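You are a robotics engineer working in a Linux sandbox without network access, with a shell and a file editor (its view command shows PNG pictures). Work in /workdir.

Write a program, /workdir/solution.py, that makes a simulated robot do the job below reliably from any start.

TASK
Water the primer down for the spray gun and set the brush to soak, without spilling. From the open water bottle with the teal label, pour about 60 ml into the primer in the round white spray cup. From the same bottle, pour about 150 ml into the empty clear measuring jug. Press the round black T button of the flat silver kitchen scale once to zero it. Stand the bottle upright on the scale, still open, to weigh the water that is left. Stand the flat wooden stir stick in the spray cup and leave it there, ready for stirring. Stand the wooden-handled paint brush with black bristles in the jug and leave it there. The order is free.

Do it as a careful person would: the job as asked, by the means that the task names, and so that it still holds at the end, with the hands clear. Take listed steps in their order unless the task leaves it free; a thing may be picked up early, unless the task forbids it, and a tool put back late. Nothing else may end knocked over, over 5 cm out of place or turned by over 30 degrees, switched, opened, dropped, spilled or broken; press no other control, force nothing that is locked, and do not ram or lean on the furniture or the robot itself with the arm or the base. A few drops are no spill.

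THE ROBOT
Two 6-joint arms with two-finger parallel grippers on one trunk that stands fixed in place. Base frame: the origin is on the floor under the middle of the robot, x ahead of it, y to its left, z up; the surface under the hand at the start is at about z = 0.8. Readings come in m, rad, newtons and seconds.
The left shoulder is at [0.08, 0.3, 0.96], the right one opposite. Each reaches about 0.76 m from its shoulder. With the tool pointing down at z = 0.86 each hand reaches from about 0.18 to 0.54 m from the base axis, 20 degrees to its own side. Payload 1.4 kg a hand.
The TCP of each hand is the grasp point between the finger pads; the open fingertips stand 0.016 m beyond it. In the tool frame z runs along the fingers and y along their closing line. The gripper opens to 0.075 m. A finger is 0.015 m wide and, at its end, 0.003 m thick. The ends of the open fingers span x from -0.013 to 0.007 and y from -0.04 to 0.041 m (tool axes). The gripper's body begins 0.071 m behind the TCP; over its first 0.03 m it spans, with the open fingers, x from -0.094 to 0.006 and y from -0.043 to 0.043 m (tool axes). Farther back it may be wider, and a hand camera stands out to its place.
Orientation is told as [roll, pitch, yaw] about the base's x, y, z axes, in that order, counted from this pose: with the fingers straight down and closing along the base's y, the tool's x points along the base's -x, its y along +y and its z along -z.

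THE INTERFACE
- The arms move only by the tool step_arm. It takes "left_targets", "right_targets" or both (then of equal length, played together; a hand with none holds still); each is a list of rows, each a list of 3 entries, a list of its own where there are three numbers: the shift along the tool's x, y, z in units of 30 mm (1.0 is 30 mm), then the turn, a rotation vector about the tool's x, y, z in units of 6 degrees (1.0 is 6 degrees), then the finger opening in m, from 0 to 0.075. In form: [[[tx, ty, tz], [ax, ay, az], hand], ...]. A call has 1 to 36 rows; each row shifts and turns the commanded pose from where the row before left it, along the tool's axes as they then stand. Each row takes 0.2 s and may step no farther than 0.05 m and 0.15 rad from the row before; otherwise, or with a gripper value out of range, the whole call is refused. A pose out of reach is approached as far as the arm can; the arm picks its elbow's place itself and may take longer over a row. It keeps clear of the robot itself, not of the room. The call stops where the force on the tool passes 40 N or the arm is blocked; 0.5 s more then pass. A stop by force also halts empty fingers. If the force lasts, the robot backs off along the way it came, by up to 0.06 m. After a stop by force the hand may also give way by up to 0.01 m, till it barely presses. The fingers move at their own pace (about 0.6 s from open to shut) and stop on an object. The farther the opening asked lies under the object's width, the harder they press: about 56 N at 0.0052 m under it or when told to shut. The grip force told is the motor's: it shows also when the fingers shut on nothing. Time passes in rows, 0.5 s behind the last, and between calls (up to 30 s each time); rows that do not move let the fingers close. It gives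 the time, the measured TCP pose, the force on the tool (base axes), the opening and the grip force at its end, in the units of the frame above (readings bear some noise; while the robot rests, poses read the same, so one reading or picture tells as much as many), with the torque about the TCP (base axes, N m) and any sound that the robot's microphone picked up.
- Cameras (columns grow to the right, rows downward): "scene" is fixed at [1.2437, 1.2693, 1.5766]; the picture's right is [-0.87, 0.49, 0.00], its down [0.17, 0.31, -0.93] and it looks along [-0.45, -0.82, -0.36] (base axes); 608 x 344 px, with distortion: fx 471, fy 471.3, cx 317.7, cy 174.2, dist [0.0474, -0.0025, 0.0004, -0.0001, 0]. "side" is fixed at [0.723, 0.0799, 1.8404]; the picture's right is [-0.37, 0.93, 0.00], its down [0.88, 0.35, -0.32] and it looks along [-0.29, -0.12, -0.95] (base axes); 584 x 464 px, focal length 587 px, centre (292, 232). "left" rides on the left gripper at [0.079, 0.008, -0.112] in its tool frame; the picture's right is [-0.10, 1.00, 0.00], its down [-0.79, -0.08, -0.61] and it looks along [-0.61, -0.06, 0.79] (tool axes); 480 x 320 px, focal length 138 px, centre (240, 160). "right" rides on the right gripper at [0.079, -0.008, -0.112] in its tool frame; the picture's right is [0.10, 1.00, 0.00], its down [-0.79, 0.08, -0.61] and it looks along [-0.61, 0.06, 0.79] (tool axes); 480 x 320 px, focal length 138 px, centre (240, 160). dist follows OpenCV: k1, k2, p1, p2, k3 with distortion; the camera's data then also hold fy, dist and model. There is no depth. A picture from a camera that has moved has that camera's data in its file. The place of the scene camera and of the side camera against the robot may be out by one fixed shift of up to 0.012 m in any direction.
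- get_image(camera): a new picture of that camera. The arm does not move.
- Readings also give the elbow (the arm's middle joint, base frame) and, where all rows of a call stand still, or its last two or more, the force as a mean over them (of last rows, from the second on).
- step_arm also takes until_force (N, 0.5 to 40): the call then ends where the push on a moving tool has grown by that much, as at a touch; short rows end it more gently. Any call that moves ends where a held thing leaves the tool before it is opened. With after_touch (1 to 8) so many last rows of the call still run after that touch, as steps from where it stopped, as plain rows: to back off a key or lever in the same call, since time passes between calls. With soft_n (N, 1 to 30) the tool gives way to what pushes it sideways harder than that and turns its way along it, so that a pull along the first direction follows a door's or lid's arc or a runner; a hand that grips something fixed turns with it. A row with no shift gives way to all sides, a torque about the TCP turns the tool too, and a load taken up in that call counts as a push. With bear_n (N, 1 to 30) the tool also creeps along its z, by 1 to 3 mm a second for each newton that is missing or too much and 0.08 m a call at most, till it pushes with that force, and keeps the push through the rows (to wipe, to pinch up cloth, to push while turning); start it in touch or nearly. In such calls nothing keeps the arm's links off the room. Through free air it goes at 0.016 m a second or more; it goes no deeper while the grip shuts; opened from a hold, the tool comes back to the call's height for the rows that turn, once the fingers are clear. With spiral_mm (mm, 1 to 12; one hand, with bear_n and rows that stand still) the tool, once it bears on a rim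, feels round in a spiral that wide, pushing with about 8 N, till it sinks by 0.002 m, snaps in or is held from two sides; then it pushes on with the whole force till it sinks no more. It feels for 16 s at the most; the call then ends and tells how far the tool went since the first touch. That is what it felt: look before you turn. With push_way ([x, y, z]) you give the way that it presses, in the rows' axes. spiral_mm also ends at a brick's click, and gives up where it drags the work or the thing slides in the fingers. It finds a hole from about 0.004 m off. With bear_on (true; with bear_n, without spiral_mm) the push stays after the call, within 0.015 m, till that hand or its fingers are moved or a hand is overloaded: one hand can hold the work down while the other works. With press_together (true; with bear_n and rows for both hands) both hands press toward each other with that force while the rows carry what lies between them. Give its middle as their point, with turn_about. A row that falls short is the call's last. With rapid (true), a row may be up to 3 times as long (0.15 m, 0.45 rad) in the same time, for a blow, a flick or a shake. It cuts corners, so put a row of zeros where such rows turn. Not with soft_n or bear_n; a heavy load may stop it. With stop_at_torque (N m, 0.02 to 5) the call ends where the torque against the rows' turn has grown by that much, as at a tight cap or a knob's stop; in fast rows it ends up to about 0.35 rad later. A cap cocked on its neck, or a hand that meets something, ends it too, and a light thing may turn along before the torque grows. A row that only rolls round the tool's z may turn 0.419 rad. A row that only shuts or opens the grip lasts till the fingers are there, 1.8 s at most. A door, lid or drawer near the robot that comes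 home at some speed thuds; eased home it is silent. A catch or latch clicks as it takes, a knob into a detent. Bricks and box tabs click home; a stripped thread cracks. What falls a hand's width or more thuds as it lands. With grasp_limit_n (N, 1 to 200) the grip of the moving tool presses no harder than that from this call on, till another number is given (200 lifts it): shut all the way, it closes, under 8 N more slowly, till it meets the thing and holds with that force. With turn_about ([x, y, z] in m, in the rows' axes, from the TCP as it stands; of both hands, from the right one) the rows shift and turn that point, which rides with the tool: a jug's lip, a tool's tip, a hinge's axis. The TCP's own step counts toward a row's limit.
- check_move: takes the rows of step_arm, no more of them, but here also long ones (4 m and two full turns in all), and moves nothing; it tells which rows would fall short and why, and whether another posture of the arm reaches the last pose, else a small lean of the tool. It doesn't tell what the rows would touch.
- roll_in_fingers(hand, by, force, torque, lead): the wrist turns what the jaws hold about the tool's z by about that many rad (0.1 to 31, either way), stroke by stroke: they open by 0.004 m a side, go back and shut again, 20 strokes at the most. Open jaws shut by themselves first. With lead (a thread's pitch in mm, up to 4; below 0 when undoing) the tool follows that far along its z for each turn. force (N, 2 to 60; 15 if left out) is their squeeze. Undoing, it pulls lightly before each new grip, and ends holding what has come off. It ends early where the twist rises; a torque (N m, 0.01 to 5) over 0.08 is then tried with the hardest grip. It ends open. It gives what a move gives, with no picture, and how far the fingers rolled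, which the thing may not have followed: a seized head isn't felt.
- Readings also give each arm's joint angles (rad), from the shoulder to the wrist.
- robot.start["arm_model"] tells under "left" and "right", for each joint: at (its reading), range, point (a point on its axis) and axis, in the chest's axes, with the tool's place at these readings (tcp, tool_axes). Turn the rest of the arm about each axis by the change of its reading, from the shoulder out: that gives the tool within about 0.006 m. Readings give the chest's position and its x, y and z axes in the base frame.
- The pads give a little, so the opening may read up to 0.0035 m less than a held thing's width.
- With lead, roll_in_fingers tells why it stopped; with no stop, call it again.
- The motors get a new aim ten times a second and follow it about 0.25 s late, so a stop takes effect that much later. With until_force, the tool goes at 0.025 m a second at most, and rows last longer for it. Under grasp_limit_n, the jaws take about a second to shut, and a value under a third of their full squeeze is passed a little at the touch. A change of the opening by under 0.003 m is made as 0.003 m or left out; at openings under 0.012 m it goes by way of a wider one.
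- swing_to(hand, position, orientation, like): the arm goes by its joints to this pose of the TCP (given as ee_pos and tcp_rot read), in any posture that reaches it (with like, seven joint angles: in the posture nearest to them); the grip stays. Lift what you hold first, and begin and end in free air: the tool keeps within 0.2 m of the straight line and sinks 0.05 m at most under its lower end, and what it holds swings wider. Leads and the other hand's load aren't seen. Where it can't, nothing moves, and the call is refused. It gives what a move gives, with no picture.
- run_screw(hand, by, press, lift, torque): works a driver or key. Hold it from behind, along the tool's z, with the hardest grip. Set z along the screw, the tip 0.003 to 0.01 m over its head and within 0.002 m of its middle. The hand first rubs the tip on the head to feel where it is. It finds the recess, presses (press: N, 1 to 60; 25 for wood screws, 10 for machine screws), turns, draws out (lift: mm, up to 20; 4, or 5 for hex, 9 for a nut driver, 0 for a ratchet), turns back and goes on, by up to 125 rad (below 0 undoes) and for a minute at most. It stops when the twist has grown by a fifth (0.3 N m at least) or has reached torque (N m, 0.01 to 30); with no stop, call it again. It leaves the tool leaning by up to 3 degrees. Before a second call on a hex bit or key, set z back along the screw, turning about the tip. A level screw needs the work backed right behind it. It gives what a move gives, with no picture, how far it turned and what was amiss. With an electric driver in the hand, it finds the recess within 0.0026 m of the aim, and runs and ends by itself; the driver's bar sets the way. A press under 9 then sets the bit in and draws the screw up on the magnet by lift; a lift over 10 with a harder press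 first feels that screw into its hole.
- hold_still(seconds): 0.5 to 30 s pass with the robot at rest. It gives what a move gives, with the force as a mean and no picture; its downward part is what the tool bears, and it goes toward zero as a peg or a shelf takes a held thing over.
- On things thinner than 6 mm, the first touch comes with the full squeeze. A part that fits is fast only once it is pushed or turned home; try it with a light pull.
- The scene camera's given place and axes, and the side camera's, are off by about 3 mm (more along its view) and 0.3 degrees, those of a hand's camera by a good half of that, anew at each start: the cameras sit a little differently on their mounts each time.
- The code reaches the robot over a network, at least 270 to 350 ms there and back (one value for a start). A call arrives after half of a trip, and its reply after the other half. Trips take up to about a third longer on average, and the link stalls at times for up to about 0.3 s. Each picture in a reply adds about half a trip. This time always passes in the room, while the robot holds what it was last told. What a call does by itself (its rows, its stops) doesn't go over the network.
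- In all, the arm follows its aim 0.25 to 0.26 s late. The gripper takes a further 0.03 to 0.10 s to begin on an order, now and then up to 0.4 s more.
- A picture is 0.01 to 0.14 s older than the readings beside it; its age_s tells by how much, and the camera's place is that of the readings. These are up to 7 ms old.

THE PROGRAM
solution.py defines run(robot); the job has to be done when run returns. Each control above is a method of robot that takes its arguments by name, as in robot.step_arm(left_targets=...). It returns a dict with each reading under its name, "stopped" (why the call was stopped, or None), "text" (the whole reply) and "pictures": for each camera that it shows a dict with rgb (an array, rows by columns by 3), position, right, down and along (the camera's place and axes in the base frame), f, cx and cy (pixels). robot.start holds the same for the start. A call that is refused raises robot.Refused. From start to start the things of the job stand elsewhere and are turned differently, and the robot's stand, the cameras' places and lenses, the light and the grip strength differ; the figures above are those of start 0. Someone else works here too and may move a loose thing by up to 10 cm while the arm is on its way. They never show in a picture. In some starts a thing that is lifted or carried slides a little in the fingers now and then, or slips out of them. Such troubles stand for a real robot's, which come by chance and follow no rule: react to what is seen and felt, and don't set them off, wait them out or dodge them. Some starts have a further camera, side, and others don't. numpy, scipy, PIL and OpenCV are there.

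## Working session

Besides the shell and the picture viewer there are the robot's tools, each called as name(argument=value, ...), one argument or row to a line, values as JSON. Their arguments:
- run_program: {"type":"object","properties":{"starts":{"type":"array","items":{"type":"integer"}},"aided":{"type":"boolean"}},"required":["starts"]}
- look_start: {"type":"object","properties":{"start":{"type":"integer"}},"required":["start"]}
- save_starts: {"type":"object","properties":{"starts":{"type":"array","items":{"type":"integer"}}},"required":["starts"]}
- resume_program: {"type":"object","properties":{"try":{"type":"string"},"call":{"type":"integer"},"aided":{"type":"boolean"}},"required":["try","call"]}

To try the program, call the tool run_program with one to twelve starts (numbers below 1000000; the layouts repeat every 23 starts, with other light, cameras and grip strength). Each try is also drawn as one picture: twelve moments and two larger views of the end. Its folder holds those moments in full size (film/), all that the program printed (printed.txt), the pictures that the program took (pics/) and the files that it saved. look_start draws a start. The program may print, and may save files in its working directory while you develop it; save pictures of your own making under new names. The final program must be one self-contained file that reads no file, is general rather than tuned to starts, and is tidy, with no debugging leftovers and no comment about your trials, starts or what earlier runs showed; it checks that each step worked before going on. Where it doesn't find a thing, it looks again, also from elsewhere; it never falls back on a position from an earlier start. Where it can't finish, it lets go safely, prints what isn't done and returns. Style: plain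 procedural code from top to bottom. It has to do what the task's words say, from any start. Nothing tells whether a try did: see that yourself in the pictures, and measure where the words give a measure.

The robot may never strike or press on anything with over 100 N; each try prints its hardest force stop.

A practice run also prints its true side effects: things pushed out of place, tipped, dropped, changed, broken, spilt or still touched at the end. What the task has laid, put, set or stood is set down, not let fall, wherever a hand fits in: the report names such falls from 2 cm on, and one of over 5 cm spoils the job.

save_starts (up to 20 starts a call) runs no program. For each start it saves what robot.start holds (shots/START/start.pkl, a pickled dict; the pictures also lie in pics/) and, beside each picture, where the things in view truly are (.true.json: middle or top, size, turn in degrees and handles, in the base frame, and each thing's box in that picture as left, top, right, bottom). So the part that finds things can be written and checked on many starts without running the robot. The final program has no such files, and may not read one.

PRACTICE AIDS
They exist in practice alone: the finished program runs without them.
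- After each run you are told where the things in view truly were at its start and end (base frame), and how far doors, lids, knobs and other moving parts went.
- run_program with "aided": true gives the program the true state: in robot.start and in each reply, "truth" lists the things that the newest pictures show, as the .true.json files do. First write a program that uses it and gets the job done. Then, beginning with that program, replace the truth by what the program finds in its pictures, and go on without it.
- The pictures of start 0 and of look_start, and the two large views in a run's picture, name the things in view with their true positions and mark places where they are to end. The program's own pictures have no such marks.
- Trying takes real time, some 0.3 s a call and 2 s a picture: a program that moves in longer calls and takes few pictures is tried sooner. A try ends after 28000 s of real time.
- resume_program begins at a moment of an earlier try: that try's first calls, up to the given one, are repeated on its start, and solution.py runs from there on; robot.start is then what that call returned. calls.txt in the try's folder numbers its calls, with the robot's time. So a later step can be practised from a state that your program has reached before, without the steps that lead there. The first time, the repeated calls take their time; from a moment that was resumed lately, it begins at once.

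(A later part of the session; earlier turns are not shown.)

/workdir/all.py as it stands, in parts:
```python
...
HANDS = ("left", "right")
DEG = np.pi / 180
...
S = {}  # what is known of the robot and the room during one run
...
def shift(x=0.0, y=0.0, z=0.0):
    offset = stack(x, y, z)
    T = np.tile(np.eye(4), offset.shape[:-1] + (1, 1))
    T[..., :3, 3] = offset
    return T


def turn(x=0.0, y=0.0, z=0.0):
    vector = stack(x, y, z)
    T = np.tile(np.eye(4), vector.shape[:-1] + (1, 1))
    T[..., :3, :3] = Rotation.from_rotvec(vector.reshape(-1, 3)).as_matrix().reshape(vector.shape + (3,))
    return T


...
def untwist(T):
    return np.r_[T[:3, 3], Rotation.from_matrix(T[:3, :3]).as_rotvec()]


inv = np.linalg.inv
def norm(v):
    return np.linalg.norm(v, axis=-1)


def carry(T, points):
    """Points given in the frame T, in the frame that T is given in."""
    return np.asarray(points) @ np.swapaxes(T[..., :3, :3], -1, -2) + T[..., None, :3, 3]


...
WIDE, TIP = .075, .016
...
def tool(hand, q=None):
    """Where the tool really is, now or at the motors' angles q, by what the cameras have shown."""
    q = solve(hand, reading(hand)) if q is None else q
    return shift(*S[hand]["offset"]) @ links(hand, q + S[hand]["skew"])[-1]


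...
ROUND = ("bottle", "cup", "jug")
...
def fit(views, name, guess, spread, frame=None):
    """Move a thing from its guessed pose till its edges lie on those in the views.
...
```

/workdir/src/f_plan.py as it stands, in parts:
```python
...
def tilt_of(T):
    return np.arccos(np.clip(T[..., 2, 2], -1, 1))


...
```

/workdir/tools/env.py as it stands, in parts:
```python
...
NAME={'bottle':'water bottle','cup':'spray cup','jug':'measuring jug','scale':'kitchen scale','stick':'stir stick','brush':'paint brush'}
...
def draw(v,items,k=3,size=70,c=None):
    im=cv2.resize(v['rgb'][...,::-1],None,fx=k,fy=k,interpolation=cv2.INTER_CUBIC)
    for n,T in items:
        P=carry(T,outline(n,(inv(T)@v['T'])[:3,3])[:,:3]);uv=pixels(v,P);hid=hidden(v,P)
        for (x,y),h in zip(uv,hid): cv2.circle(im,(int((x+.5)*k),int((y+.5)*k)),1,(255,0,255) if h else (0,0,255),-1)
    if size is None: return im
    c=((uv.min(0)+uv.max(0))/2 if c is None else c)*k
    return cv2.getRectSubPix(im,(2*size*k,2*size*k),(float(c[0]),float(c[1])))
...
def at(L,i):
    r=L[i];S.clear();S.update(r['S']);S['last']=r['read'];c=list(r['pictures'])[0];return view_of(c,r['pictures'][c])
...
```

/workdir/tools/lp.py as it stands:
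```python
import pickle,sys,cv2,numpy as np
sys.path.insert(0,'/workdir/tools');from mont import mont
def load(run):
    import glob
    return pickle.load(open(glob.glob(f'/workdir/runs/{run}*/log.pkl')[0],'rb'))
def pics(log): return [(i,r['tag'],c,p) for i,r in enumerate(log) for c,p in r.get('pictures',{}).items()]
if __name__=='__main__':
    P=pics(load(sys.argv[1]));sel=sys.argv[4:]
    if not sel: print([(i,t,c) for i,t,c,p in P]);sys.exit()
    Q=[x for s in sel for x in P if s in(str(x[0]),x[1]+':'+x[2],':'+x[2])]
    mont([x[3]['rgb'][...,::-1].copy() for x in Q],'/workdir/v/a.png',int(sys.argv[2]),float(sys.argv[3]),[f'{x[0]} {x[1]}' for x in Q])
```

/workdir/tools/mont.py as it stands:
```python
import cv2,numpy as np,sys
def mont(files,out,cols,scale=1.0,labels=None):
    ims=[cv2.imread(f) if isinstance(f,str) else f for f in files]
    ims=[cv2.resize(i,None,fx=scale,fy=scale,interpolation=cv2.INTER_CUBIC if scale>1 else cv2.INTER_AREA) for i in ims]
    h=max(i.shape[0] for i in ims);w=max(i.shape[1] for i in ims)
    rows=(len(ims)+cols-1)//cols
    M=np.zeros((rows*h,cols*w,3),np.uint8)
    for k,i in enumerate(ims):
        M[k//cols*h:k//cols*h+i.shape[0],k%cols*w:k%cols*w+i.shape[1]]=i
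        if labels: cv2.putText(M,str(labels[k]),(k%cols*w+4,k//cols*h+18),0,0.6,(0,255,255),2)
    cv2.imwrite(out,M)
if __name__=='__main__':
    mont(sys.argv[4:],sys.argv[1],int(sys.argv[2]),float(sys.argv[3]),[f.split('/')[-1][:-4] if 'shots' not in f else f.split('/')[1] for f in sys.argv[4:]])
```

```bash
cd /workdir && n=$(grep -n "> stand_in brush" runs/017_start14/out.txt | head -1 | cut -d: -f1); sed -n "$((n+63)),$((n+112))p" runs/017_start14/out.txt | cut -c1-150 | grep -v "cal \|plan"; for r in 017_start6 017_start20; do echo $r; grep -m1 -B14 TROUBLE runs/$r/out.txt | cut -c1-170; done
```

```text
  > pick right brush #219 t=569.3 real=1484
     r #219 n=8 at [ 0.453 -0.323  0.874] err [0 0 0] [-0.   0.1 -0. ] op 0.0443 0.1 F [-6.5, 1.5, -1.4]
   survey sca 0.63/129[3 1] bot 0.57/230[2 3] cup 0.55/119[3 2] jug 0.51/205 bru 0.60/106[4 2] 
   fit brush right222 q=0.62 w=65 moved [-1  3  0] [0.  0.  0.2] | vs truth [3 5 0] tilt 0.0/0
     r #223 n=6 at [ 0.441 -0.316  0.84 ] err [ 0  0 -3] [-0.   0.2  0.2] op 0.0443 0.1 F [8.6, -1.5, -1.3]
   fit brush right224 q=0.64 w=65 moved [ 0 -1  0] [ 0.   0.  -0.7] | vs truth [3 4 0] tilt 0.0/0
     r #225 n=7 at [ 0.437 -0.312  0.81 ] err [ 2 -2  4] [-0.3 -0.4  0.3] op 0.0443 0.2 F [3.8, -1.5, 5.8]
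     r #226 n=1 at [ 0.437 -0.312  0.81 ] err [-1 -3  3] [-0.6  0.4  0. ] op 0.0304 37.4 F [0.5, -2.7, 4.2]
     r #227 n=3 at [ 0.437 -0.312  0.81 ] err [-1 -3  3] [-0.6  0.4  0. ] op 0.0304 37.6 F [2.0, -1.6, 5.0]
     r #228 n=3 at [ 0.437 -0.313  0.814] err [-1 -1  2] [-0.6  0.2  0.2] op 0.0304 37.1 F [-3.3, 0.8, -0.9]
     r #229 n=10 at [ 0.437 -0.313  0.866] err [ 0 -1 -1] [-0.6  0.4  0.3] op 0.0304 37.3 F [-0.3, -0.7, -2.1]
   fit brush right230 q=0.71 w=60 moved [3 0 4] [ 1.9 -1.1  0.2] | vs truth [2 2 5] tilt 2.7/1
   r #232 n=53 at [ 0.58  -0.149  1.168] err [ 0  0 -6] [-0.2  1.5 -0.2] op 0.0304 38.0 F [-4.4, -0.6, -3.4]
 survey sca 0.61/129[3 1] bot 0.56/230[2 3] cup 0.52/119[3 2] jug 0.46/184 
 fit brush right235 q=0.72 w=60 moved [0 0 1] [-0.7  0.1  0.1] | vs truth [-2 -3 -4] tilt 83.3/84
 fit brush side233+scene234 q=0.63 w=84 moved [ 7 15 -2] [0.  0.4 0.2] | vs truth [ 5 12 -6] tilt 83.7/84
   r #236 n=5 at [ 0.574 -0.164  1.146] err [ 0  0 -5] [ 0.   1.  -0.2] op 0.0304 37.8 F [9.1, -0.2, 4.0]
 fit brush right239 q=0.56 w=55 moved [-1 -7 -2] [-0.  -3.4  1.7] | vs truth [ 4  3 -7] tilt 80.3/84
 fit brush side237+scene238 q=0.58 w=78 moved [-3 -1 -4] [ 0.1 -1.7 -0.1] | vs truth [  1   2 -11] tilt 78.6/84
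   r #240 n=5 at [ 0.575 -0.163  1.152] err [ 0 -1 -7] [-0.2  1.4 -0.1] op 0.0304 37.1 F [3.8, -0.4, 0.3]
   r #241 n=12 at [ 0.575 -0.163  1.115] err [ 0 -1 -5] [-0.2  1.3 -0.1] op 0.0304 37.3 F [5.4, 0.1, 0.6]
   r #242 n=21 at [ 0.575 -0.163  0.989] err [-2 -1 -5] [ 0.1  0.8 -0.1] op 0.0304 37.2 F [0.9, -0.1, 1.8]
   r #243 n=5 at [ 0.575 -0.163  0.989] err [-2 -1 -5] [ 0.1  0.8 -0.1] op 0.0304 37.7 F [-1.6, -0.8, 2.1]
   r #244 n=1 at [ 0.575 -0.163  0.989] err [-2 -1 -5] [ 0.1  0.8 -0.1] op 0.0746 0.0 F [-4.0, 0.3, -0.1]
   r #245 n=10 at [ 0.542 -0.212  1.031] err [-1  0 -3] [0.2 0.9 0. ] op 0.0746 0.1 F [0.9, 0.2, -1.2]
 > park right #246 t=623.4 real=1558
    r #246 n=29 at [ 0.29 -0.45  1.05] err [-2  0  2] [ 0. -0.  0.] op 0.0746 0.0 F [0.2, 0.0, -2.5]
 fit brush side248+scene249 q=0.35 w=105 moved [2 1 0] [ 0.   0.  -0.3] | vs truth [ -96  -57 -106] tilt 0.0/90
 fit brush side248+scene249 q=0.44 w=86 moved [-1 -1  0] [0.  0.  2.1] | vs truth [ -35  581 -106] tilt 0.0/90
 fit brush side248+scene249 q=0.34 w=105 moved [0 0 0] [0. 0. 0.] | vs truth [  10 -134 -106] tilt 0.0/90
 TROUBLE the brush lies on the bench
> recover #250 t=631.4 real=1567
 > park left #250 t=631.4 real=1568
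 > park right #250 t=631.4 real=1568
 survey sca 0.61/129>0.61[3 1] bot 0.56/230>0.56[2 3] cup 0.53/119>0.53[3 3] jug 0.61/205>0.61 bru 0.44/86>0.44[-35 581] 
> stand_in brush jug #252 t=631.4 real=1575
 > take_flat brush jug #252 t=631.4 real=1575
017_start6
  plan [-0.067 -0.011  0.008  0.109] cost 1.55
  plan [ 0.    -0.08   0.08   0.101] cost 1392.46
  > pick left stick #187 t=534.3 real=1491
     l #187 n=18 at [0.469 0.145 0.876] err [-3  0  1] [-0.2  0.6 -0.1] op 0.0449 0.1 F [-3.8, 2.0, -0.2]
   survey sca 0.49/122[-3 14] bot 0.56/259[-4 -2] cup 0.39/150>0.39[-1 -2] jug 0.37/196>0.37 sti 0.82/110[-1  0] bru 0.58/98>0.58[0 2] 
   cal left True [ -7   2 -10] [-0.3  1.   1.3] q=0.28
   fit stick left190 q=0.89 w=80 moved [-3 -5  0] [ 0.   0.  -0.5] | vs truth [-4 -5  0] tilt 0.0/0
     l #191 n=5 at [0.467 0.142 0.841] err [ 0  0 -1] [-0.   0.2 -0.1] op 0.0449 0.1 F [-4.8, 1.8, 0.3]
   cal left True [ -9   0 -12] [-0.6  1.   1.1] q=0.19
   fit stick left192 q=0.76 w=79 moved [-1 -6  0] [0.  0.  0.2] | vs truth [ -4 -11   0] tilt 0.0/0
     l #193 n=7 at [0.466 0.136 0.81 ] err [ 0 -1  0] [-0.2 -0.3 -0.3] op 0.0449 0.1 F [-0.2, 0.6, 1.8]
     l #194 n=1 at [0.466 0.136 0.81 ] err [-1 -1 -3] [-0.1  0.1 -0.3] op 0.0 34.3 F [3.1, -1.1, 1.8]
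     l #195 n=3 at [0.466 0.136 0.81 ] err [-1 -1 -3] [-0.1  0.1 -0.3] op 0.0 34.5 F [1.5, 0.2, 2.1]
     l #196 n=1 at [0.466 0.136 0.81 ] err [-1 -1 -3] [-0.1  0.1 -0.3] op 0.0442 0.0 F [-0.6, 0.0, 0.6]
   TROUBLE the fingers missed the stick
017_start20
   l #65 n=1 at [0.562 0.222 0.899] err [1 0 6] [-0.1 -1.  -0.1] op 0.075 0.1 F [-0.7, -0.4, 2.8]
   l #66 n=11 at [0.531 0.294 0.917] err [-1  2  1] [0.4 0.2 0.2] op 0.075 0.1 F [-2.5, -2.8, 0.6]
> read_scale #67 t=186.4 real=436
 plan [-1.7    1.331  0.142] cost 4.81
 plan bent cost 0.80
   l #67 n=31 at [0.448 0.171 0.862] err [-2  2 -4] [0.4 0.3 0.4] op 0.075 0.2 F [-3.3, 1.4, 0.3]
 fit scale left68 q=0.86 w=65 moved [-3  4  0] [-1.6  0.5  0.1] | vs truth [-2  0  0] tilt 1.7/0
 display 204
WEIGH 204 {'jug': 142, 'cup': 0} bias -0.89
> take_bottle #69 t=194.0 real=445
 plan [-1.164  0.22   0.09   0.   ] cost 0.21
 plan bent cost 0.80
   l #69 n=33 at [0.518 0.321 0.961] err [2 3 3] [ 0.7 -1.2  0. ] op 0.075 0.1 F [-1.6, -2.0, -1.3]
 survey sca 0.82/130[ 1 -4] bot 0.61/246[-2 -4] cup 0.55/156[-1 -3] jug 0.32/211 sti 0.53/164>0.84[ 0 -2] bru 0.56/119[-7 -1] ['stick']
 TROUBLE the stick is not where it was
```

```bash
cd /workdir && cat > tools/c3.py <<'E'
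from env import *
for run in ['020_start7','020_start2','020_start4','020_start5','016_start0','017_start14','017_start20','017_start21','017_start22','017_start6','017_start13']:
    L=load(run);last={}
    for i,r in enumerate(L):
        for t in r.get('truth',[]):
            if 'centre' in t and t['name'] in list(NAME.values())+['water bottle cap']:
                n=next((k for k in NAME if NAME[k]==t['name']),'cap');c=np.array(t['centre'])
                if n in last and norm(c-last[n][0])>.012 and r['S'].get('left') and n not in (r['S']['left']['holds'],r['S']['right']['holds']) and not last[n][1]:
                    print(run,i,r['tag'],n,last[n][0],'->',c,'from call',last[n][2],'hands',r['read']['left_ee_pos'],r['read']['right_ee_pos'])
                last[n]=(c,r['S'].get('left') and n in (r['S']['left']['holds'],r['S']['right']['holds']),i)
E
cd tools && python c3.py
```

```text
017_start20 67 step_arm stick [0.38  0.018 0.802] -> [ 0.38  -0.029  0.802] from call 66 hands [0.532, 0.2974, 0.9091] [0.2901, -0.448, 1.0503]
017_start20 68 get_image stick [ 0.38  -0.029  0.802] -> [ 0.38  -0.066  0.802] from call 67 hands [0.4467, 0.1796, 0.8539] [0.2902, -0.448, 1.0503]
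017_start21 226 step_arm stick [0.587 0.111 0.936] -> [0.578 0.103 0.935] from call 225 hands [0.2858, 0.4436, 1.0395] [0.5244, -0.0647, 0.9724]
```

```bash
cd /workdir && sed -n 100,150p runs/020_start7/out.txt | cut -c1-170
```

```text
 plan bent cost 0.67
   l #66 n=25 at [0.42  0.322 0.961] err [ 1  1 -1] [0.2 0.1 0. ] op 0.0751 0.0 F [3.9, 2.9, 0.5]
 survey sca 0.69/124[ 7 -1] bot 0.52/219[4 0] cup 0.54/136[7 0] jug 0.47/217 sti 0.78/162[7 0] bru 0.53/115[7 1] 
 fit bottle left69 q=0.59 w=148 moved [-2  0  2] [-0.3  0.4 -0. ] | vs truth [2 0 3] tilt 0.5/0
   l #70 n=9 at [0.444 0.28  0.92 ] err [ 0 -1  1] [-0.3 -0.2  0. ] op 0.0751 0.0 F [1.6, 3.9, 0.9]
 fit bottle left71 q=0.56 w=164 moved [ 2  0 -1] [-0.4  0.3 -0. ] | vs truth [6 0 0] tilt 0.5/0
   l #72 n=9 at [0.469 0.227 0.907] err [-1  0 -2] [-0.1 -0.1  0.1] op 0.0751 0.0 F [-1.2, 1.4, 2.2]
   l #73 n=1 at [0.469 0.227 0.907] err [ 0  0 -4] [-0.2  0.   0.2] op 0.0569 7.8 F [-1.5, 0.5, 0.9]
   l #74 n=3 at [0.469 0.227 0.907] err [ 0  0 -4] [-0.2  0.   0.2] op 0.0569 8.0 F [-2.7, -0.5, 0.3]
   l #75 n=5 at [0.469 0.227 0.907] err [ 0 -1 -3] [-0.3 -0.1 -0. ] op 0.0569 7.8 F [-2.6, 0.7, -1.5]
   l #76 n=9 at [0.463 0.241 0.97 ] err [0 0 1] [0.1 0.2 0.2] op 0.0562 8.5 F [1.8, 0.5, -3.7]
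plan [-2.274 -0.156  0.068  0.041] cost 4.86
  l #77 n=25 at [ 0.562 -0.029  0.996] err [-1 -1 -1] [-0.4  0.7 -0. ] op 0.0563 8.6 F [-3.3, 3.2, -1.9]
survey sca 0.78/124[ 7 -1] cup 0.54/97[9 2] jug 0.51/124 sti 0.65/121>0.65[7 0] bru 0.53/115[7 1] 
fit bottle side78+scene79 q=0.28 w=192 moved [ 7  0 -9] [ 0.  -6.6  0. ] | vs truth [-22 -24  13] tilt 67.7/68
  l #80 n=6 at [ 0.555 -0.029  1.005] err [-1 -1 -4] [-0.3  0.6 -0.2] op 0.0563 9.1 F [-0.6, 0.9, -5.4]
  l #81 n=12 at [ 0.556 -0.027  1.018] err [ 0 -1 -3] [-0.5  0.4  0.1] op 0.0563 8.9 F [1.2, -0.1, -0.6]
  l #83 n=18 at [ 0.555 -0.029  1.005] err [ 1 -1 -2] [-0.5  0.2 -0. ] op 0.0563 9.2 F [-0.3, -0.2, -5.7]
> stand_bottle scale #84 t=212.0 real=414
 plan [0.792] cost 0.00
 plan bent cost 0.47
   l #85 n=53 at [0.46  0.231 0.956] err [-1  1 -4] [0.3 0.4 0.2] op 0.0562 8.8 F [-2.4, 0.5, -0.8]
 survey sca 0.77/73[ 8 -1] cup 0.54/136[7 0] jug 0.46/217 sti 0.73/143[7 0] bru 0.53/115[7 1] 
 fit bottle side86+scene87 q=0.27 w=139 moved [-2 -5 -4] [-0.   6.2 -0. ] | vs truth [13 -1 34] tilt 6.3/13
   l #88 n=11 at [0.462 0.236 0.912] err [ 4  8 34] [ 1.5 -6.5  4.9] op 0.0562 9.0 F [-1.4, -0.9, 9.2]
   l #89 n=5 at [0.462 0.236 0.912] err [ 5  8 32] [ 1.  -7.   4.8] op 0.0563 9.8 F [-0.4, 2.4, 8.6]
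   l #90 n=1 at [0.462 0.236 0.912] err [1 1 4] [ 0.6 -1.1  0.6] op 0.0751 0.1 F [0.7, -0.3, 2.2]
   l #91 n=11 at [0.407 0.18  0.93 ] err [ 0 -1 -2] [ 0.2  0.5 -0.2] op 0.0751 0.0 F [-0.4, 3.3, 0.3]
> read_scale #92 t=235.7 real=497
 plan [-1.7    1.331  0.142] cost 4.81
 plan bent cost 0.60
   l #93 n=35 at [0.355 0.174 0.862] err [ 0  0 -3] [-0.1  0.3  0.2] op 0.0751 0.0 F [-1.5, -0.3, 1.9]
 fit scale left94 q=0.79 w=64 moved [-5  1 -1] [-1.2 -0.1 -0.5] | vs truth [ 3  0 -1] tilt 1.2/0
 display 243
WEIGH 243 {'jug': 103, 'cup': 0} bias 0.01
DIP 82 2 8 262 243 84.28 80.63 0.0
> take_bottle #95 t=245.2 real=506
 plan [-1.12  0.22  0.09  0.  ] cost 0.29
 plan bent cost 0.67
   l #95 n=25 at [0.421 0.322 0.961] err [ 0  0 -2] [-0.1  0.5 -0.1] op 0.0751 0.0 F [-0.3, 1.6, 0.1]
 survey sca 0.70/123[ 8 -1] bot 0.18/214>0.52[5 0] cup 0.54/136[7 0] jug 0.46/217 sti 0.78/162[7 0] bru 0.53/115[7 1] ['bottle']
 TROUBLE the bottle is not where it was
> recover #98 t=252.9 real=515
 plan [0. 0.] cost 0.42
 > park left #98 t=252.9 real=515
    l #98 n=25 at [0.29 0.45 1.05] err [0 0 1] [ 0.4 -0.5  0.2] op 0.0751 0.0 F [2.8, 2.1, 3.5]
 plan [0. 0.] cost 0.00
 > park right #100 t=262.3 real=522
 survey sca 0.67/124>0.67[ 8 -1] bot 0.51/215>0.51[5 0] cup 0.53/136>0.53[7 0] jug 0.46/217>0.46 sti 0.78/162>0.78[7 0] bru 0.53/115>0.53[7 1] 
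> take_bottle #102 t=262.3 real=530
 plan [-1.144  0.22   0.09   0.   ] cost 1.04
```

```bash
cd /workdir && cat > tools/c4.py <<'E'
from env import *
for run in sys.argv[1:]:
    L=load(run);prev={}
    for i,r in enumerate(L):
        if r['tag']!='step_arm': continue
        for h in HANDS:
            n=r['S'][h]['holds']
            if not n: prev[h]=None;continue
            t=[t for t in r.get('truth',[]) if t['name']==NAME[n]]
            if not t: continue
            S.clear();S.update(r['S']);S['last']=r
            T=shift(*-S['origin'])@tool(h);c=carry(inv(T),[t[0]['centre']])[0]*1e3
            tl=tilt_of(T@S[h]['grip'])/DEG
            if prev.get(h) and norm(c-prev[h][0])>9: print(run,i,h,n,prev[h][0].round(),'->',c.round(),'tilt true/believed',prev[h][1],'->',(t[0]['tilt'],round(tl)),'t',prev[h][2],r['t'],'op',r[h+'_opening'])
            prev[h]=(c,(t[0]['tilt'],round(tl)),r['t'])
E
cd tools && python c4.py 020_start7 020_start2 020_start4 020_start5 016_start0 017_start14 017_start20 017_start21 017_start22 017_start6 017_start13
```

```text
020_start7 76 left bottle [-11.   2.  -6.] -> [29.  0.  8.] tilt true/believed (0, 0) -> (1, 0) t 190.3 193.0 op 0.0562
020_start7 84 left bottle [27. -6. 15.] -> [35. -4.  4.] tilt true/believed (69, 69) -> (15, 16) t 212.0 220.6 op 0.0562
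020_start7 88 left bottle [33. -3.  5.] -> [28. -0. -2.] tilt true/believed (13, 0) -> (19, 7) t 224.9 229.5 op 0.0562
020_start7 90 left bottle [26.  1. -3.] -> [  5. -10. -27.] tilt true/believed (19, 7) -> (2, 1) t 231.4 232.6 op 0.0751
020_start7 139 left bottle [-11.   0.  -6.] -> [18. -1. -0.] tilt true/believed (0, 0) -> (1, 0) t 363.7 366.4 op 0.0578
020_start7 156 left bottle [15. -2. -5.] -> [-19.   7. -16.] tilt true/believed (5, 8) -> (0, 1) t 412.6 413.6 op 0.0747
020_start2 57 left bottle [-20.  -8.  -3.] -> [-14.  -3.   1.] tilt true/believed (65, 65) -> (1, 1) t 135.2 143.7 op 0.0552
020_start2 85 left bottle [-20.  -8.  -2.] -> [-14.  -1.   2.] tilt true/believed (70, 69) -> (5, 5) t 203.9 212.3 op 0.0559
020_start2 141 left bottle [-20.  -7.  -2.] -> [-13.  -2.   3.] tilt true/believed (72, 71) -> (6, 6) t 347.1 355.7 op 0.0575
020_start2 169 left bottle [-19.  -9.  -3.] -> [-14.  -2.   1.] tilt true/believed (73, 72) -> (6, 6) t 417.7 426.1 op 0.0573
020_start2 189 left bottle [-14.  -2.  -2.] -> [ 8. -3.  5.] tilt true/believed (0, 0) -> (3, 1) t 468.8 471.4 op 0.0552
020_start2 284 left bottle [-16.  -5.  -2.] -> [-8.  0.  1.] tilt true/believed (76, 76) -> (8, 9) t 716.2 724.6 op 0.0552
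020_start4 58 left bottle [-15.  -9.  -5.] -> [-9. -1. -3.] tilt true/believed (64, 65) -> (1, 1) t 145.7 154.2 op 0.0571
020_start4 86 left bottle [-16.  -7.  -6.] -> [-10.  -0.  -3.] tilt true/believed (68, 68) -> (2, 2) t 216.3 224.8 op 0.0554
020_start4 142 left bottle [-18.  -7.  -6.] -> [-11.  -0.  -3.] tilt true/believed (70, 70) -> (1, 1) t 356.6 365.3 op 0.0572
020_start4 259 left bottle [-16.  -6.  -5.] -> [-10.  -1.  -2.] tilt true/believed (74, 74) -> (1, 1) t 660.4 669.0 op 0.0574
020_start5 78 left bottle [-7. -1. -9.] -> [ 3.  0. -9.] tilt true/believed (1, 1) -> (67, 67) t 190.9 199.6 op 0.0561
020_start5 308 left bottle [-11.   1.  -3.] -> [-2. -4. -2.] tilt true/believed (1, 0) -> (76, 76) t 822.7 830.4 op 0.0575
016_start0 185 right stick [30. -1. 21.] -> [37. 10. 18.] tilt true/believed (1, 0) -> (82, 81) t 490.5 499.6 op 0.027
016_start0 198 right stick [38.  4. 17.] -> [53.  6. 47.] tilt true/believed (83, 84) -> (51, 83) t 518.5 519.7 op 0.0749
016_start0 234 right brush [68.  2. 28.] -> [72.  4. 19.] tilt true/believed (0, 0) -> (84, 84) t 592.5 601.5 op 0.0302
016_start0 247 right brush [72.  7. 18.] -> [76.  8. 42.] tilt true/believed (79, 84) -> (59, 84) t 621.1 622.4 op 0.0749
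017_start14 49 left bottle [-8. -1. -4.] -> [-11.  -8.  -9.] tilt true/believed (1, 1) -> (63, 64) t 117.7 123.5 op 0.0552
017_start14 57 left bottle [-14. -10. -11.] -> [-6. -2. -4.] tilt true/believed (63, 64) -> (1, 0) t 144.3 152.2 op 0.055
017_start14 77 left bottle [-5. -2. -2.] -> [-9. -7. -8.] tilt true/believed (1, 0) -> (69, 69) t 195.9 202.0 op 0.0552
017_start14 85 left bottle [-12.  -9.  -8.] -> [ 0. -2. -2.] tilt true/believed (69, 70) -> (1, 0) t 223.0 231.5 op 0.0551
017_start14 106 left bottle [-6. -2. -2.] -> [14. -4. -2.] tilt true/believed (1, 1) -> (71, 72) t 276.4 283.1 op 0.0554
017_start14 179 left stick [81. -1. 14.] -> [95. -2. 46.] tilt true/believed (85, 84) -> (47, 84) t 476.9 478.1 op 0.0745
017_start14 196 right brush [-32.   5.  14.] -> [-16.   1.  55.] tilt true/believed (1, 0) -> (0, 0) t 516.1 519.4 op 0.0
017_start20 29 left bottle [26. -1.  8.] -> [23.  7. 13.] tilt true/believed (0, 0) -> (2, 2) t 68.6 77.3 op 0.0575
017_start20 195 left stick [22.  5. 18.] -> [20. -5. 16.] tilt true/believed (0, 0) -> (81, 79) t 557.5 566.8 op 0.0269
017_start20 208 left stick [22. -1. 14.] -> [33. -4. 51.] tilt true/believed (84, 85) -> (47, 85) t 589.7 591.3 op 0.075
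017_start20 257 right brush [70.  7. 22.] -> [68.  8. 48.] tilt true/believed (84, 85) -> (63, 84) t 702.7 704.0 op 0.0748
017_start21 177 left stick [62. -2. 17.] -> [71.  2. 61.] tilt true/believed (87, 87) -> (48, 87) t 482.2 483.7 op 0.075
017_start21 226 right brush [69.  7. 21.] -> [68.  9. 51.] tilt true/believed (85, 85) -> (62, 85) t 585.2 586.7 op 0.0747
017_start22 86 left bottle [-5. -7. -1.] -> [-2.  1. -3.] tilt true/believed (71, 71) -> (0, 0) t 227.1 234.7 op 0.0561
017_start22 209 right stick [120.   1.  18.] -> [135.  -0.  64.] tilt true/believed (87, 88) -> (47, 88) t 566.6 567.9 op 0.0751
017_start22 257 right brush [64.  4. 24.] -> [68.  1. 52.] tilt true/believed (87, 85) -> (59, 84) t 671.5 672.9 op 0.0751
017_start6 216 left stick [57. -5.  8.] -> [59. -4. 18.] tilt true/believed (1, 0) -> (73, 73) t 594.7 603.7 op 0.0269
017_start6 229 left stick [52. -4. 17.] -> [73. -7. 52.] tilt true/believed (86, 86) -> (52, 86) t 626.2 627.6 op 0.0751
017_start6 279 right brush [75.  3. 20.] -> [83.  0. 44.] tilt true/believed (83, 84) -> (59, 84) t 737.4 738.6 op 0.0748
017_start13 28 left bottle [69.  3. -5.] -> [112.   1.   1.] tilt true/believed (3, 1) -> (6, 2) t 63.8 66.5 op 0.0482
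017_start13 29 left bottle [112.   1.   1.] -> [125.   2. -16.] tilt true/believed (6, 2) -> (0, 1) t 66.5 68.2 op 0.0324
017_start13 30 left bottle [125.   2. -16.] -> [ 151. -389.  228.] tilt true/believed (0, 1) -> (0, 18) t 68.2 75.6 op 0.0
017_start13 34 left bottle [ 151. -389.  228.] -> [ 192. -129.  164.] tilt true/believed (0, 18) -> (0, 6) t 75.6 89.2 op 0.0
017_start13 177 right stick [ 4.  2. 14.] -> [19. 13. 53.] tilt true/believed (85, 86) -> (47, 86) t 465.1 466.5 op 0.0745
017_start13 226 right brush [74.  1. 22.] -> [73. -0. 58.] tilt true/believed (85, 84) -> (62, 84) t 571.6 572.8 op 0.0749
```

```bash
cd /workdir && cat > tools/c3.py <<'E'
from env import *
ims=[]
for run,ks in (('020_start7',(0,1,3)),('020_start2',(0,5,7)),('020_start5',(0,1,9))):
    L=load(run);I=[i for i,r in enumerate(L) if r['tag']=='get_image' and 'left' in r['pictures'] and r['S']['left']['holds'] and L[i-1]['tag']=='step_arm']
    for k in ks:
        v=at(L,I[k]);v['loads']=[];ims.append(draw(v,[('bottle',tool('left')@S['left']['grip'])],k=1,size=None));print(run,I[k])
cv2.imwrite('/workdir/v/c3.png',np.vstack([np.hstack(ims[i:i+3]) for i in (0,3,6)]))
E
cd tools && python c3.py
```

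```text
020_start7 82
020_start7 118
020_start7 176
020_start2 83
020_start2 223
020_start2 282
020_start5 84
020_start5 115
020_start5 341
```

View /workdir/v/c3.png

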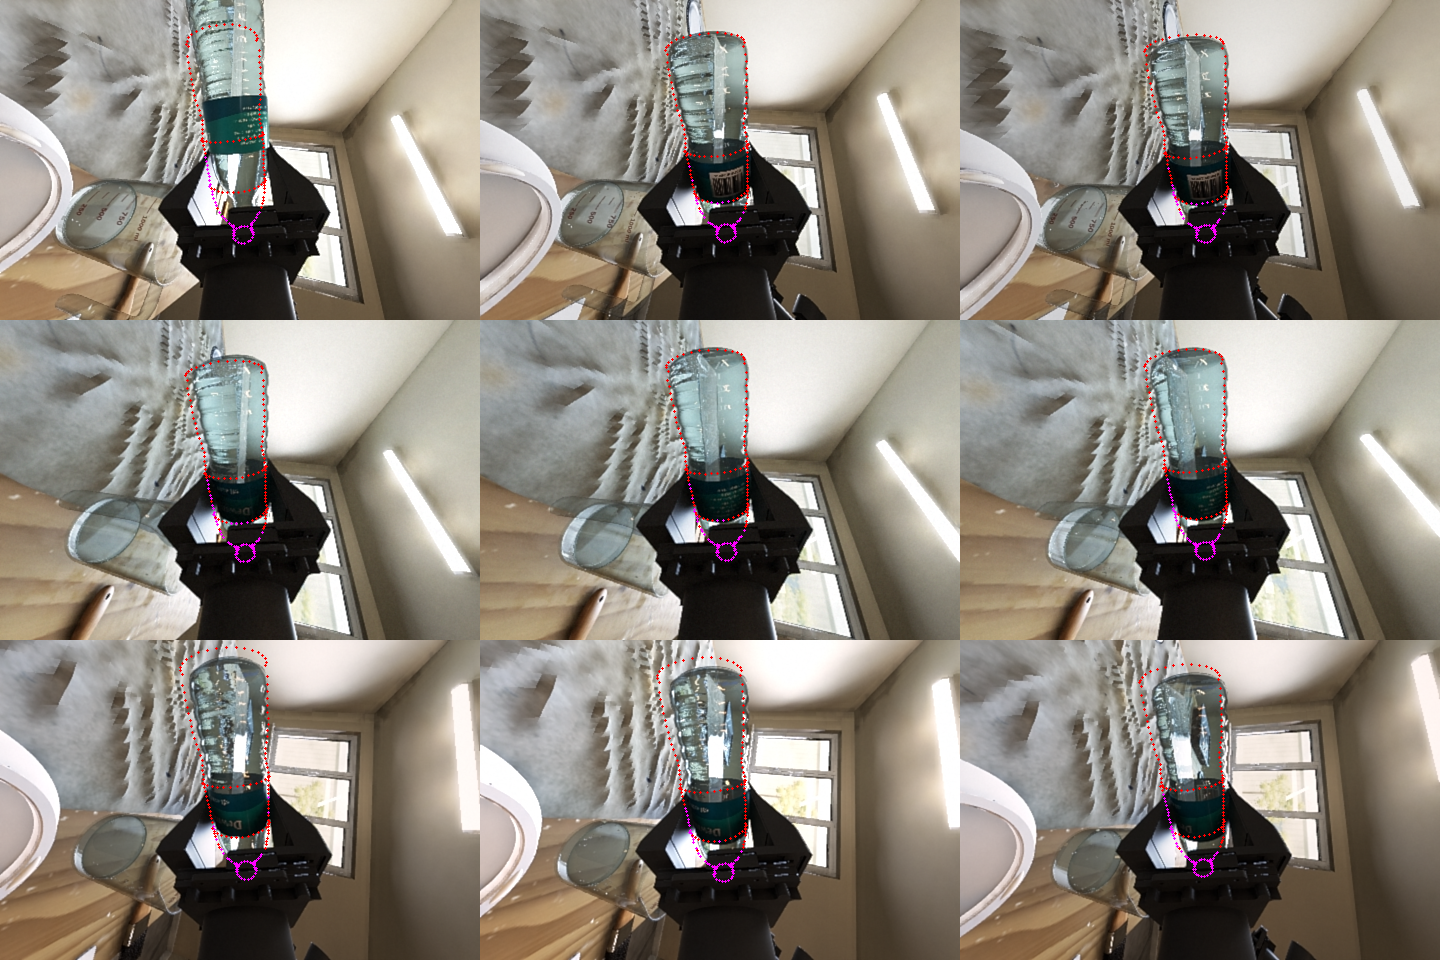

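```bash
cd /workdir && cat > tools/c5.py <<'E'
from env import *
def refit(hand,views,spread,grip):
    name,T=S[hand]['holds'],tool(hand)
    x,_,z=grip[:3,2 if name in ROUND else 0]
    frame=T@shift(z=0 if name in ROUND else TIP)@turn(y=-np.arctan(z/x));known=T@grip
    res=[fit(views,name,known,spread,frame)]
    for slide in (-.036,-.012,.012,.036):
        f=frame@shift(x=slide)@inv(frame)
        rough=fit(views,name,f@known,(.012,spread[1],spread[2],0,.12,0),frame)[0]
        res.append(fit(views,name,rough,spread,frame))
    return res,frame
rng=np.random.default_rng(1);name=sys.argv[1];mode=sys.argv[2]
for run in sys.argv[4:]:
    L=load(run);I=[]
    for i,r in enumerate(L):
        if r['tag']!='get_image': continue
        h=next((h for h in HANDS if r['S'][h]['holds']==name),None)
        if h and r['read'][h+'_opening']>.02 and norm(np.array(r['read'][h+'_ee_pos'])-(.45,.45,1.1))>.05 and (h in r['pictures'] if mode=='hand' else 'side' in r['pictures']): I.append((i,h))
    for i,h in [I[k] for k in rng.permutation(len(I))[:int(sys.argv[3])]]:
        views=[{**at(L,j),'loads':[]} for j in ((i,) if mode=='hand' else (i,i+1) if mode=='fixed' else (i+1,))]
        sp={'hand':(.006,.001,.002,.04,.04,.03) if name!='bottle' else (.006,.002,.003,.02,.03,.02)}.get(mode,(.007,.004,.005,0,.04,0) if name=='bottle' else (.007,.004,.005,.02,.04,.02))
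        g=S[h]['grip'];t0=time.time();res,frame=refit(h,views,sp,g);dt=time.time()-t0;ref=res[0][0]
        def d(p): e=untwist(inv(frame)@p@inv(ref)@frame);return f'{e[0]*1e3:4.0f}{e[2]*1e3:4.0f}{e[4]/DEG:5.1f}'
        b=max(res[1:],key=lambda r:r[1]);o=f'{run[-7:]} {i:3d} nominal {res[0][1]:.2f}/{res[0][2]:3.0f} rival {b[1]:.2f}/{b[2]:3.0f} {d(b[0])} |'
        for k in range(2):
            s,w=rng.uniform(.01,.045)*(rng.choice([-1,1]) if name!='bottle' else -1),rng.uniform(-.25,.25)
            res2,_=refit(h,views,sp,inv(tool(h))@frame@turn(y=w)@shift(x=s)@inv(frame)@ref);b=max(res2,key=lambda r:r[1])
            o+=f' [{s*1e3:3.0f} {w/DEG:3.0f}] {res2[0][1]:.2f}>{b[1]:.2f} {d(b[0])} |'
        print(o,f'{dt:.1f}s')
E
cd tools && (python c5.py bottle fixed 4 020_start7 020_start2 020_start4 020_start5 017_start14 017_start20 > /tmp/a.txt & python c5.py bottle hand 4 020_start7 020_start2 020_start4 020_start5 > /tmp/b.txt; wait; cat /tmp/a.txt; echo; cat /tmp/b.txt)
```

```text
_start7  50 nominal 0.47/182 rival 0.47/182   -0   0  0.0 | [-21  -1] 0.47>0.47   -0  -0  0.1 | [-15  -3] 0.47>0.47   -0   0 -0.0 | 3.4s
_start7 314 nominal 0.45/171 rival 0.45/171   -0   0 -0.7 | [-17  -7] 0.44>0.45   -0   0 -1.0 | [-36  -6] 0.35>0.45   -0   0 -0.9 | 3.6s
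_start7 141 nominal 0.54/182 rival 0.55/184    1   0 -0.5 | [-27  14] 0.15>0.55    1   0 -0.3 | [-44   6] 0.25>0.55    1   0 -0.3 | 3.3s
_start7 334 nominal 0.49/186 rival 0.50/188   -0   0  0.0 | [-29  -6] 0.28>0.50   -0   0  0.1 | [-16  13] 0.48>0.50   -0  -0  0.1 | 3.5s
_start2 115 nominal 0.42/169 rival 0.42/175    1  -0  0.1 | [-15   9] 0.40>0.42    0  -0  0.1 | [-34   8] 0.29>0.42    0   0  0.0 | 3.6s
_start2 191 nominal 0.57/169 rival 0.57/169    0   0 -0.1 | [-17   9] 0.55>0.57    0   0 -0.3 | [-17 -12] 0.54>0.57    0  -0 -0.4 | 3.5s
_start2 198 nominal 0.47/175 rival 0.48/172    2  -3  1.6 | [-40  10] 0.26>0.48    2  -3  2.3 | [-41  -1] 0.27>0.49    2  -3  1.6 | 3.4s
_start2  30 nominal 0.53/186 rival 0.53/186   -0   0 -0.0 | [-20 -14] 0.50>0.53   -0   0 -0.0 | [-33   6] 0.49>0.53   -0   0  0.1 | 3.3s
_start4 230 nominal 0.52/185 rival 0.51/185    0  -0 -0.0 | [-37  -8] 0.33>0.52   -0  -0 -0.4 | [-39 -13] 0.20>0.51   -0  -0 -0.2 | 1.8s
_start4  88 nominal 0.51/161 rival 0.51/161    0   0 -0.2 | [-39 -10] 0.35>0.51    0  -0 -0.3 | [-23  -5] 0.50>0.51    0  -0 -0.2 | 1.7s
_start4 317 nominal 0.49/163 rival 0.49/166   -0   0 -0.1 | [-34  -9] 0.19>0.49    0   0 -0.2 | [-24 -14] 0.34>0.49    0  -0 -0.1 | 1.7s
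_start4 163 nominal 0.50/169 rival 0.51/169    0   0  0.1 | [-19  -2] 0.50>0.50    0   0  0.0 | [-14   4] 0.50>0.51    0   0  0.1 | 1.7s
_start5 375 nominal 0.44/195 rival 0.44/195   -0  -0  0.0 | [-37   6] 0.31>0.44    0  -0 -0.1 | [-15  -4] 0.44>0.44   -0  -0 -0.1 | 1.6s
_start5 119 nominal 0.46/185 rival 0.46/184    0   0 -0.1 | [-25   5] 0.31>0.46   -0   0 -0.2 | [-26   2] 0.29>0.46   -0   0 -0.2 | 1.5s
_start5 317 nominal 0.44/199 rival 0.45/201   -0   0 -0.5 | [-39   6] 0.29>0.45    0   0 -0.5 | [-23  -1] 0.44>0.45    0   0 -0.4 | 1.7s
_start5 232 nominal 0.46/196 rival 0.47/192    0  -0  0.0 | [-23 -11] 0.27>0.47    0   0 -0.2 | [-17  -6] 0.46>0.47    0   0 -0.2 | 1.6s
start14  50 nominal 0.52/108 rival 0.52/108    0   0  0.0 | [-37   3] 0.27>0.52    0   0 -0.1 | [-42   5] 0.20>0.52    0   0  0.0 | 1.4s
start14  58 nominal 0.42/135 rival 0.43/135   -0  -0  0.5 | [-28 -12] 0.26>0.42    0   0  0.2 | [-27  -8] 0.38>0.43    0   0  0.2 | 1.4s
start14 115 nominal 0.52/163 rival 0.52/163    0   0  0.1 | [-15   0] 0.51>0.52    1  -0  0.0 | [-37  -6] 0.35>0.52    0   0 -0.2 | 1.5s
start14  30 nominal 0.49/136 rival 0.50/128    1  -1  2.1 | [-37   1] 0.27>0.49    2  -1  2.2 | [-15  13] 0.45>0.49    1  -1  2.6 | 1.4s
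start20  88 nominal 0.56/197 rival 0.57/195   -0  -0 -0.1 | [-17  -3] 0.57>0.57   -0  -0 -0.0 | [-18  10] 0.56>0.57   -0  -0  0.0 | 1.6s
start20  96 nominal 0.52/191 rival 0.53/188    0  -0 -0.5 | [-24  14] 0.26>0.52    0   0 -0.0 | [-32   6] 0.36>0.53    0  -0 -0.1 | 1.6s
start20 116 nominal 0.54/203 rival 0.54/203    0  -0 -0.1 | [-28  -5] 0.32>0.53    0   0 -0.1 | [-24  13] 0.50>0.53    0  -0  0.0 | 1.6s
start20  52 nominal 0.42/180 rival 0.42/180   -0   0  0.2 | [-17  14] 0.42>0.42   -0   0  0.1 | [-37  -4] 0.26>0.43   -1   0  0.1 | 1.6s

_start7 118 nominal 0.57/145 rival 0.58/148    0   0  0.8 | [-11   7] 0.57>0.58   -0   0  0.9 | [-29  -5] 0.34>0.58   -0   0  0.4 | 1.5s
_start7 338 nominal 0.51/122 rival 0.51/121   -2   2 -0.8 | [-38  -6] 0.28>0.57  -78   2  0.0 | [-26 -10] 0.51>0.56  -76   2  0.9 | 1.9s
_start7 257 nominal 0.52/142 rival 0.52/143    0   0  0.9 | [-24  -8] 0.28>0.52   -6   7 -2.5 | [-19   7] 0.25>0.52    0   0  0.6 | 2.0s
_start7 311 nominal 0.51/121 rival 0.47/131    4  -5  4.3 | [-20  -0] 0.28>0.57  -76   9  5.2 | [-44  13] 0.24>0.57  -76   9  4.8 | 1.9s
_start2 254 nominal 0.61/132 rival 0.61/129   -0   1  1.1 | [-37   3] 0.27>0.61   -1   1  0.1 | [-42 -13] 0.22>0.62   -1   2  0.5 | 1.6s
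_start2 223 nominal 0.60/141 rival 0.61/141   -1   1  0.2 | [-29  -1] 0.33>0.61   -1   1 -0.1 | [-12   4] 0.61>0.61   -1   1  0.2 | 1.8s
_start2 282 nominal 0.58/135 rival 0.66/132   -3   4 -0.8 | [-40   3] 0.25>0.66   -3   4 -0.6 | [-19  10] 0.46>0.66   -3   4 -0.6 | 2.0s
_start2 341 nominal 0.58/137 rival 0.60/137   -0   1  0.6 | [-28   0] 0.26>0.59   -1   1  0.2 | [-36 -10] 0.10>0.60   -1   2  0.3 | 2.0s
_start4 285 nominal 0.58/141 rival 0.61/136   -2   3 -0.6 | [-40  11] 0.37>0.61   -2   3 -0.4 | [-27  -6] 0.33>0.61   -2   3 -0.5 | 1.7s
_start4 140 nominal 0.44/120 rival 0.52/136    1   1  3.2 | [-10   4] 0.46>0.52    1   1  2.7 | [-35  10] 0.21>0.46    3   5 12.7 | 1.6s
_start4 341 nominal 0.55/133 rival 0.53/143    5  -6  5.0 | [-20  -8] 0.57>0.59    0   0  0.8 | [-32   9] 0.33>0.56   -0   0  0.8 | 2.0s
_start4 254 nominal 0.61/133 rival 0.61/134    0  -0  0.5 | [-44 -10] 0.21>0.61    0   0  0.3 | [-27  11] 0.31>0.61    0   0  0.7 | 1.8s
_start5  84 nominal 0.58/145 rival 0.58/146    0   1  1.1 | [-37  -8] 0.28>0.62   -2   3 -0.7 | [-39 -13] 0.28>0.62   -2   3 -0.8 | 1.8s
_start5 172 nominal 0.54/136 rival 0.58/132   -3   3 -0.7 | [-39 -10] 0.24>0.58   -3   3 -0.8 | [-23  -5] 0.57>0.58   -3   3 -0.4 | 2.0s
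_start5 257 nominal 0.59/138 rival 0.59/138    0  -0  0.4 | [-34  -9] 0.18>0.60    0  -0  0.7 | [-24 -14] 0.46>0.59    0  -0  0.4 | 2.1s
_start5 313 nominal 0.55/143 rival 0.58/143   -2   3 -0.2 | [-19  -2] 0.58>0.59   -3   3 -0.3 | [-14   4] 0.56>0.58   -3   3 -0.3 | 1.9s
```

```bash
cd /workdir/tools && R="016_start0 017_start14 017_start20 017_start21 017_start22 017_start6"; (python c5.py stick hand 2 $R > /tmp/a.txt; python c5.py stick fixed 1 $R >> /tmp/a.txt) & (cd /workdir/tools; python c5.py brush hand 2 $R > /tmp/b.txt; python c5.py brush fixed 1 $R >> /tmp/b.txt); wait; cut -c1-135 /tmp/a.txt; echo; cut -c1-135 /tmp/b.txt
```

```text
_start0 165 nominal 0.93/ 51 rival 0.93/ 53    0   1  0.6 | [ 15  -5] 0.95>0.95   -1  -1 -3.0 | [ 25   9] 0.40>0.93    0   1  0.8 | 0.9
_start0 184 nominal 0.85/ 57 rival 0.86/ 56    6  -1  0.3 | [ 24 -14] 0.77>0.85    6  -2 -0.2 | [ 36   1] 0.76>0.87    7  -0  0.2 | 1.2
start14 170 nominal 0.28/ 69 rival 0.28/ 70    0   1 -0.9 | [-38  -1] 0.06>0.28    1   1 -1.7 | [-15  -3] 0.13>0.28    1   1 -1.1 | 0.9
start14 174 nominal 0.26/ 67 rival 0.27/ 69    1   1 -2.1 | [ 17   7] 0.15>0.27    1   1 -2.0 | [-20  -0] 0.08>0.27    1   1 -2.2 | 1.1
start20 203 nominal 0.10/ 57 rival 0.18/ 61   26   5 -8.8 | [-35  -6] 0.04>0.12    1  -2  0.6 | [ 16  13] 0.08>0.17   26  10 -4.0 | 0.6
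start20 199 nominal 0.12/ 57 rival 0.19/ 63   40   4 -7.8 | [-28   4] 0.07>0.13    0   1  0.7 | [-37   3] 0.06>0.15   -1  -2 -6.2 | 1.0
start21 145 nominal 0.86/ 52 rival 0.86/ 52   -0   0  0.2 | [-29  -1] 0.31>0.87   -0   0  0.1 | [-12  10] 0.82>0.87   -1   0  0.4 | 1.0
start21 163 nominal 0.84/ 59 rival 0.85/ 61   -6   1  1.5 | [ 31  -7] 0.75>0.85    1  -1  0.0 | [ 39   0] 0.66>0.85    1  -1 -0.1 | 1.2
start22 200 nominal 0.32/ 50 rival 0.32/ 50   -0   0  0.0 | [ 15   9] 0.23>0.38   -2   2  1.4 | [ 34  -9] 0.26>0.32   -0   0  0.3 | 0.7
start22 204 nominal 0.37/ 45 rival 0.41/ 45   -1   1  0.2 | [ 38  -9] 0.28>0.40    1  -1 -0.5 | [-13  10] 0.33>0.40   -1   1  0.2 | 0.6
_start6 224 nominal 0.02/ 60 rival 0.07/ 61   -0   3 -9.0 | [ 27  -6] 0.02>0.08   50   3 -5.6 | [ 10   6] -0.02>0.04    0  -1 -5.9 | 0.
_start6 215 nominal 0.88/ 62 rival 0.92/ 63   -0   2  0.1 | [ 39  -6] 0.74>0.93   -0   3  1.4 | [ 18   9] 0.88>0.94   -0   3  1.8 | 1.1
_start0 187 nominal 0.63/106 rival 0.64/106    1   0 -0.0 | [ 43 -10] 0.42>0.64    2  -0  0.0 | [-43  -2] 0.47>0.64    1   0 -0.0 | 2.5
start14 172 nominal 0.29/ 88 rival 0.32/ 89   -7   2  1.3 | [-39   1] 0.33>0.36   -9  -1  0.7 | [-11   7] 0.34>0.36   -9  -2  0.7 | 2.8
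start20 201 nominal 0.72/154 rival 0.72/154    0  -0 -0.0 | [ 22   8] 0.72>0.72    0  -0  0.1 | [-21 -10] 0.57>0.72    0  -0 -0.1 | 3.4
start21 170 nominal 0.71/142 rival 0.71/142   -0   0  0.0 | [ 24  -7] 0.71>0.71   -0   0  0.0 | [-36  -6] 0.53>0.71   -0   0 -0.0 | 3.4
start22 202 nominal 0.51/128 rival 0.51/128   -0  -0  0.0 | [-44  13] 0.31>0.51    0  -0  0.1 | [-35  -6] 0.37>0.51   -0  -0  0.1 | 3.3
_start6 222 nominal 0.51/126 rival 0.51/125   -0   0 -0.0 | [-16   0] 0.51>0.51   -0   0 -0.0 | [ 14   4] 0.51>0.51   -1   0 -0.0 | 3.3

_start0 216 nominal 0.74/ 75 rival 0.74/ 74   -0  -0 -0.2 | [ 15  -5] 0.72>0.74   -0   0  0.4 | [ 25   9] 0.27>0.74   -0   0  1.1 | 1.0
_start0 233 nominal 0.75/ 57 rival 0.69/ 59   -0  -0  4.3 | [ 24 -14] 0.49>0.76   -0  -2 -1.3 | [ 36   1] 0.27>0.77   -0  -1 -0.0 | 0.9
start14 230 nominal 0.71/ 60 rival 0.71/ 60   -0  -1 -0.3 | [ 21  -1] 0.72>0.72    0  -0 -0.3 | [-15  -8] 0.52>0.71   -0  -1 -0.2 | 0.8
start14 239 nominal 0.56/ 56 rival 0.65/ 57   -1  -0  5.5 | [-19   7] 0.30>0.66   -1  -0  6.3 | [-20  14] 0.18>0.66   -1   0  6.8 | 0.9
start20 243 nominal 0.72/ 59 rival 0.73/ 56    1   3  3.9 | [-35  -6] 0.29>0.71   -0  -2 -0.3 | [ 16  13] 0.67>0.72   -0  -2  0.6 | 0.7
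start20 248 nominal 0.72/ 57 rival 0.74/ 57   -0  -0 -0.7 | [-28   4] 0.22>0.74   -0  -1 -1.0 | [-37   3] 0.25>0.74   -0  -1 -0.8 | 0.8
start21 195 nominal 0.62/ 76 rival 0.62/ 76    0  -0  0.4 | [-29  -1] 0.25>0.62    0  -0  0.5 | [-12  10] 0.48>0.62    1  -1  0.7 | 1.3
start21 212 nominal 0.74/ 58 rival 0.75/ 58   -0  -1  1.2 | [ 31  -7] 0.26>0.75   -0  -1  0.0 | [ 39   0] 0.23>0.75   -0  -1 -0.1 | 0.8
start22 243 nominal 0.79/ 59 rival 0.79/ 60   -0  -0 -0.3 | [ 15   5] 0.77>0.79   -0  -0  0.2 | [ 38  -9] 0.32>0.79    0  -0 -0.3 | 0.7
start22 252 nominal 0.56/ 60 rival 0.63/ 59   -4  -2 11.3 | [-38 -12] 0.34>0.59    1  -0 -2.7 | [-40  10] 0.25>0.57    1   2  0.0 | 0.7
_start6 247 nominal 0.62/ 75 rival 0.62/ 77   -0   0 -0.3 | [-20 -14] 0.28>0.62   -2   2 -0.6 | [-33  10] 0.43>0.62   -0   0 -0.1 | 1.2
_start6 265 nominal 0.75/ 59 rival 0.76/ 56    1   5  5.4 | [ 20  -8] 0.66>0.75   -0  -1 -0.5 | [ 32  13] 0.21>0.76    1   4  4.9 | 0.8
_start0 236 nominal 0.56/ 92 rival 0.61/ 94   -1  -0 -0.3 | [ 43 -10] 0.06>0.60   -1  -0 -0.5 | [-43  -2] 0.38>0.60   -1  -0 -0.4 | 2.9
start14 237 nominal 0.61/ 89 rival 0.61/ 89    0   0  0.1 | [-39   1] 0.34>0.61    0   0  0.2 | [-11   7] 0.58>0.58    7  -4  5.8 | 2.7
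start20 250 nominal 0.64/113 rival 0.64/113    0  -0 -0.1 | [ 22   8] 0.39>0.64    0  -0 -0.0 | [-21 -10] 0.48>0.64    0  -0 -0.1 | 2.8
start21 219 nominal 0.66/118 rival 0.66/118   -1   0 -0.0 | [ 24  -7] 0.66>0.66    0   1  0.3 | [-36  -6] 0.44>0.66    0   0  0.3 | 3.2
start22 250 nominal 0.66/112 rival 0.66/112   -1   3  0.9 | [-44  13] 0.19>0.59    3  -3  1.4 | [-35  -6] 0.26>0.55    1   3  2.2 | 3.2
_start6 272 nominal 0.56/ 96 rival 0.57/ 95   -0   1  0.5 | [-16   0] 0.57>0.58    0   1  0.3 | [ 14   4] 0.57>0.59   -1  12  3.3 | 2.9
```

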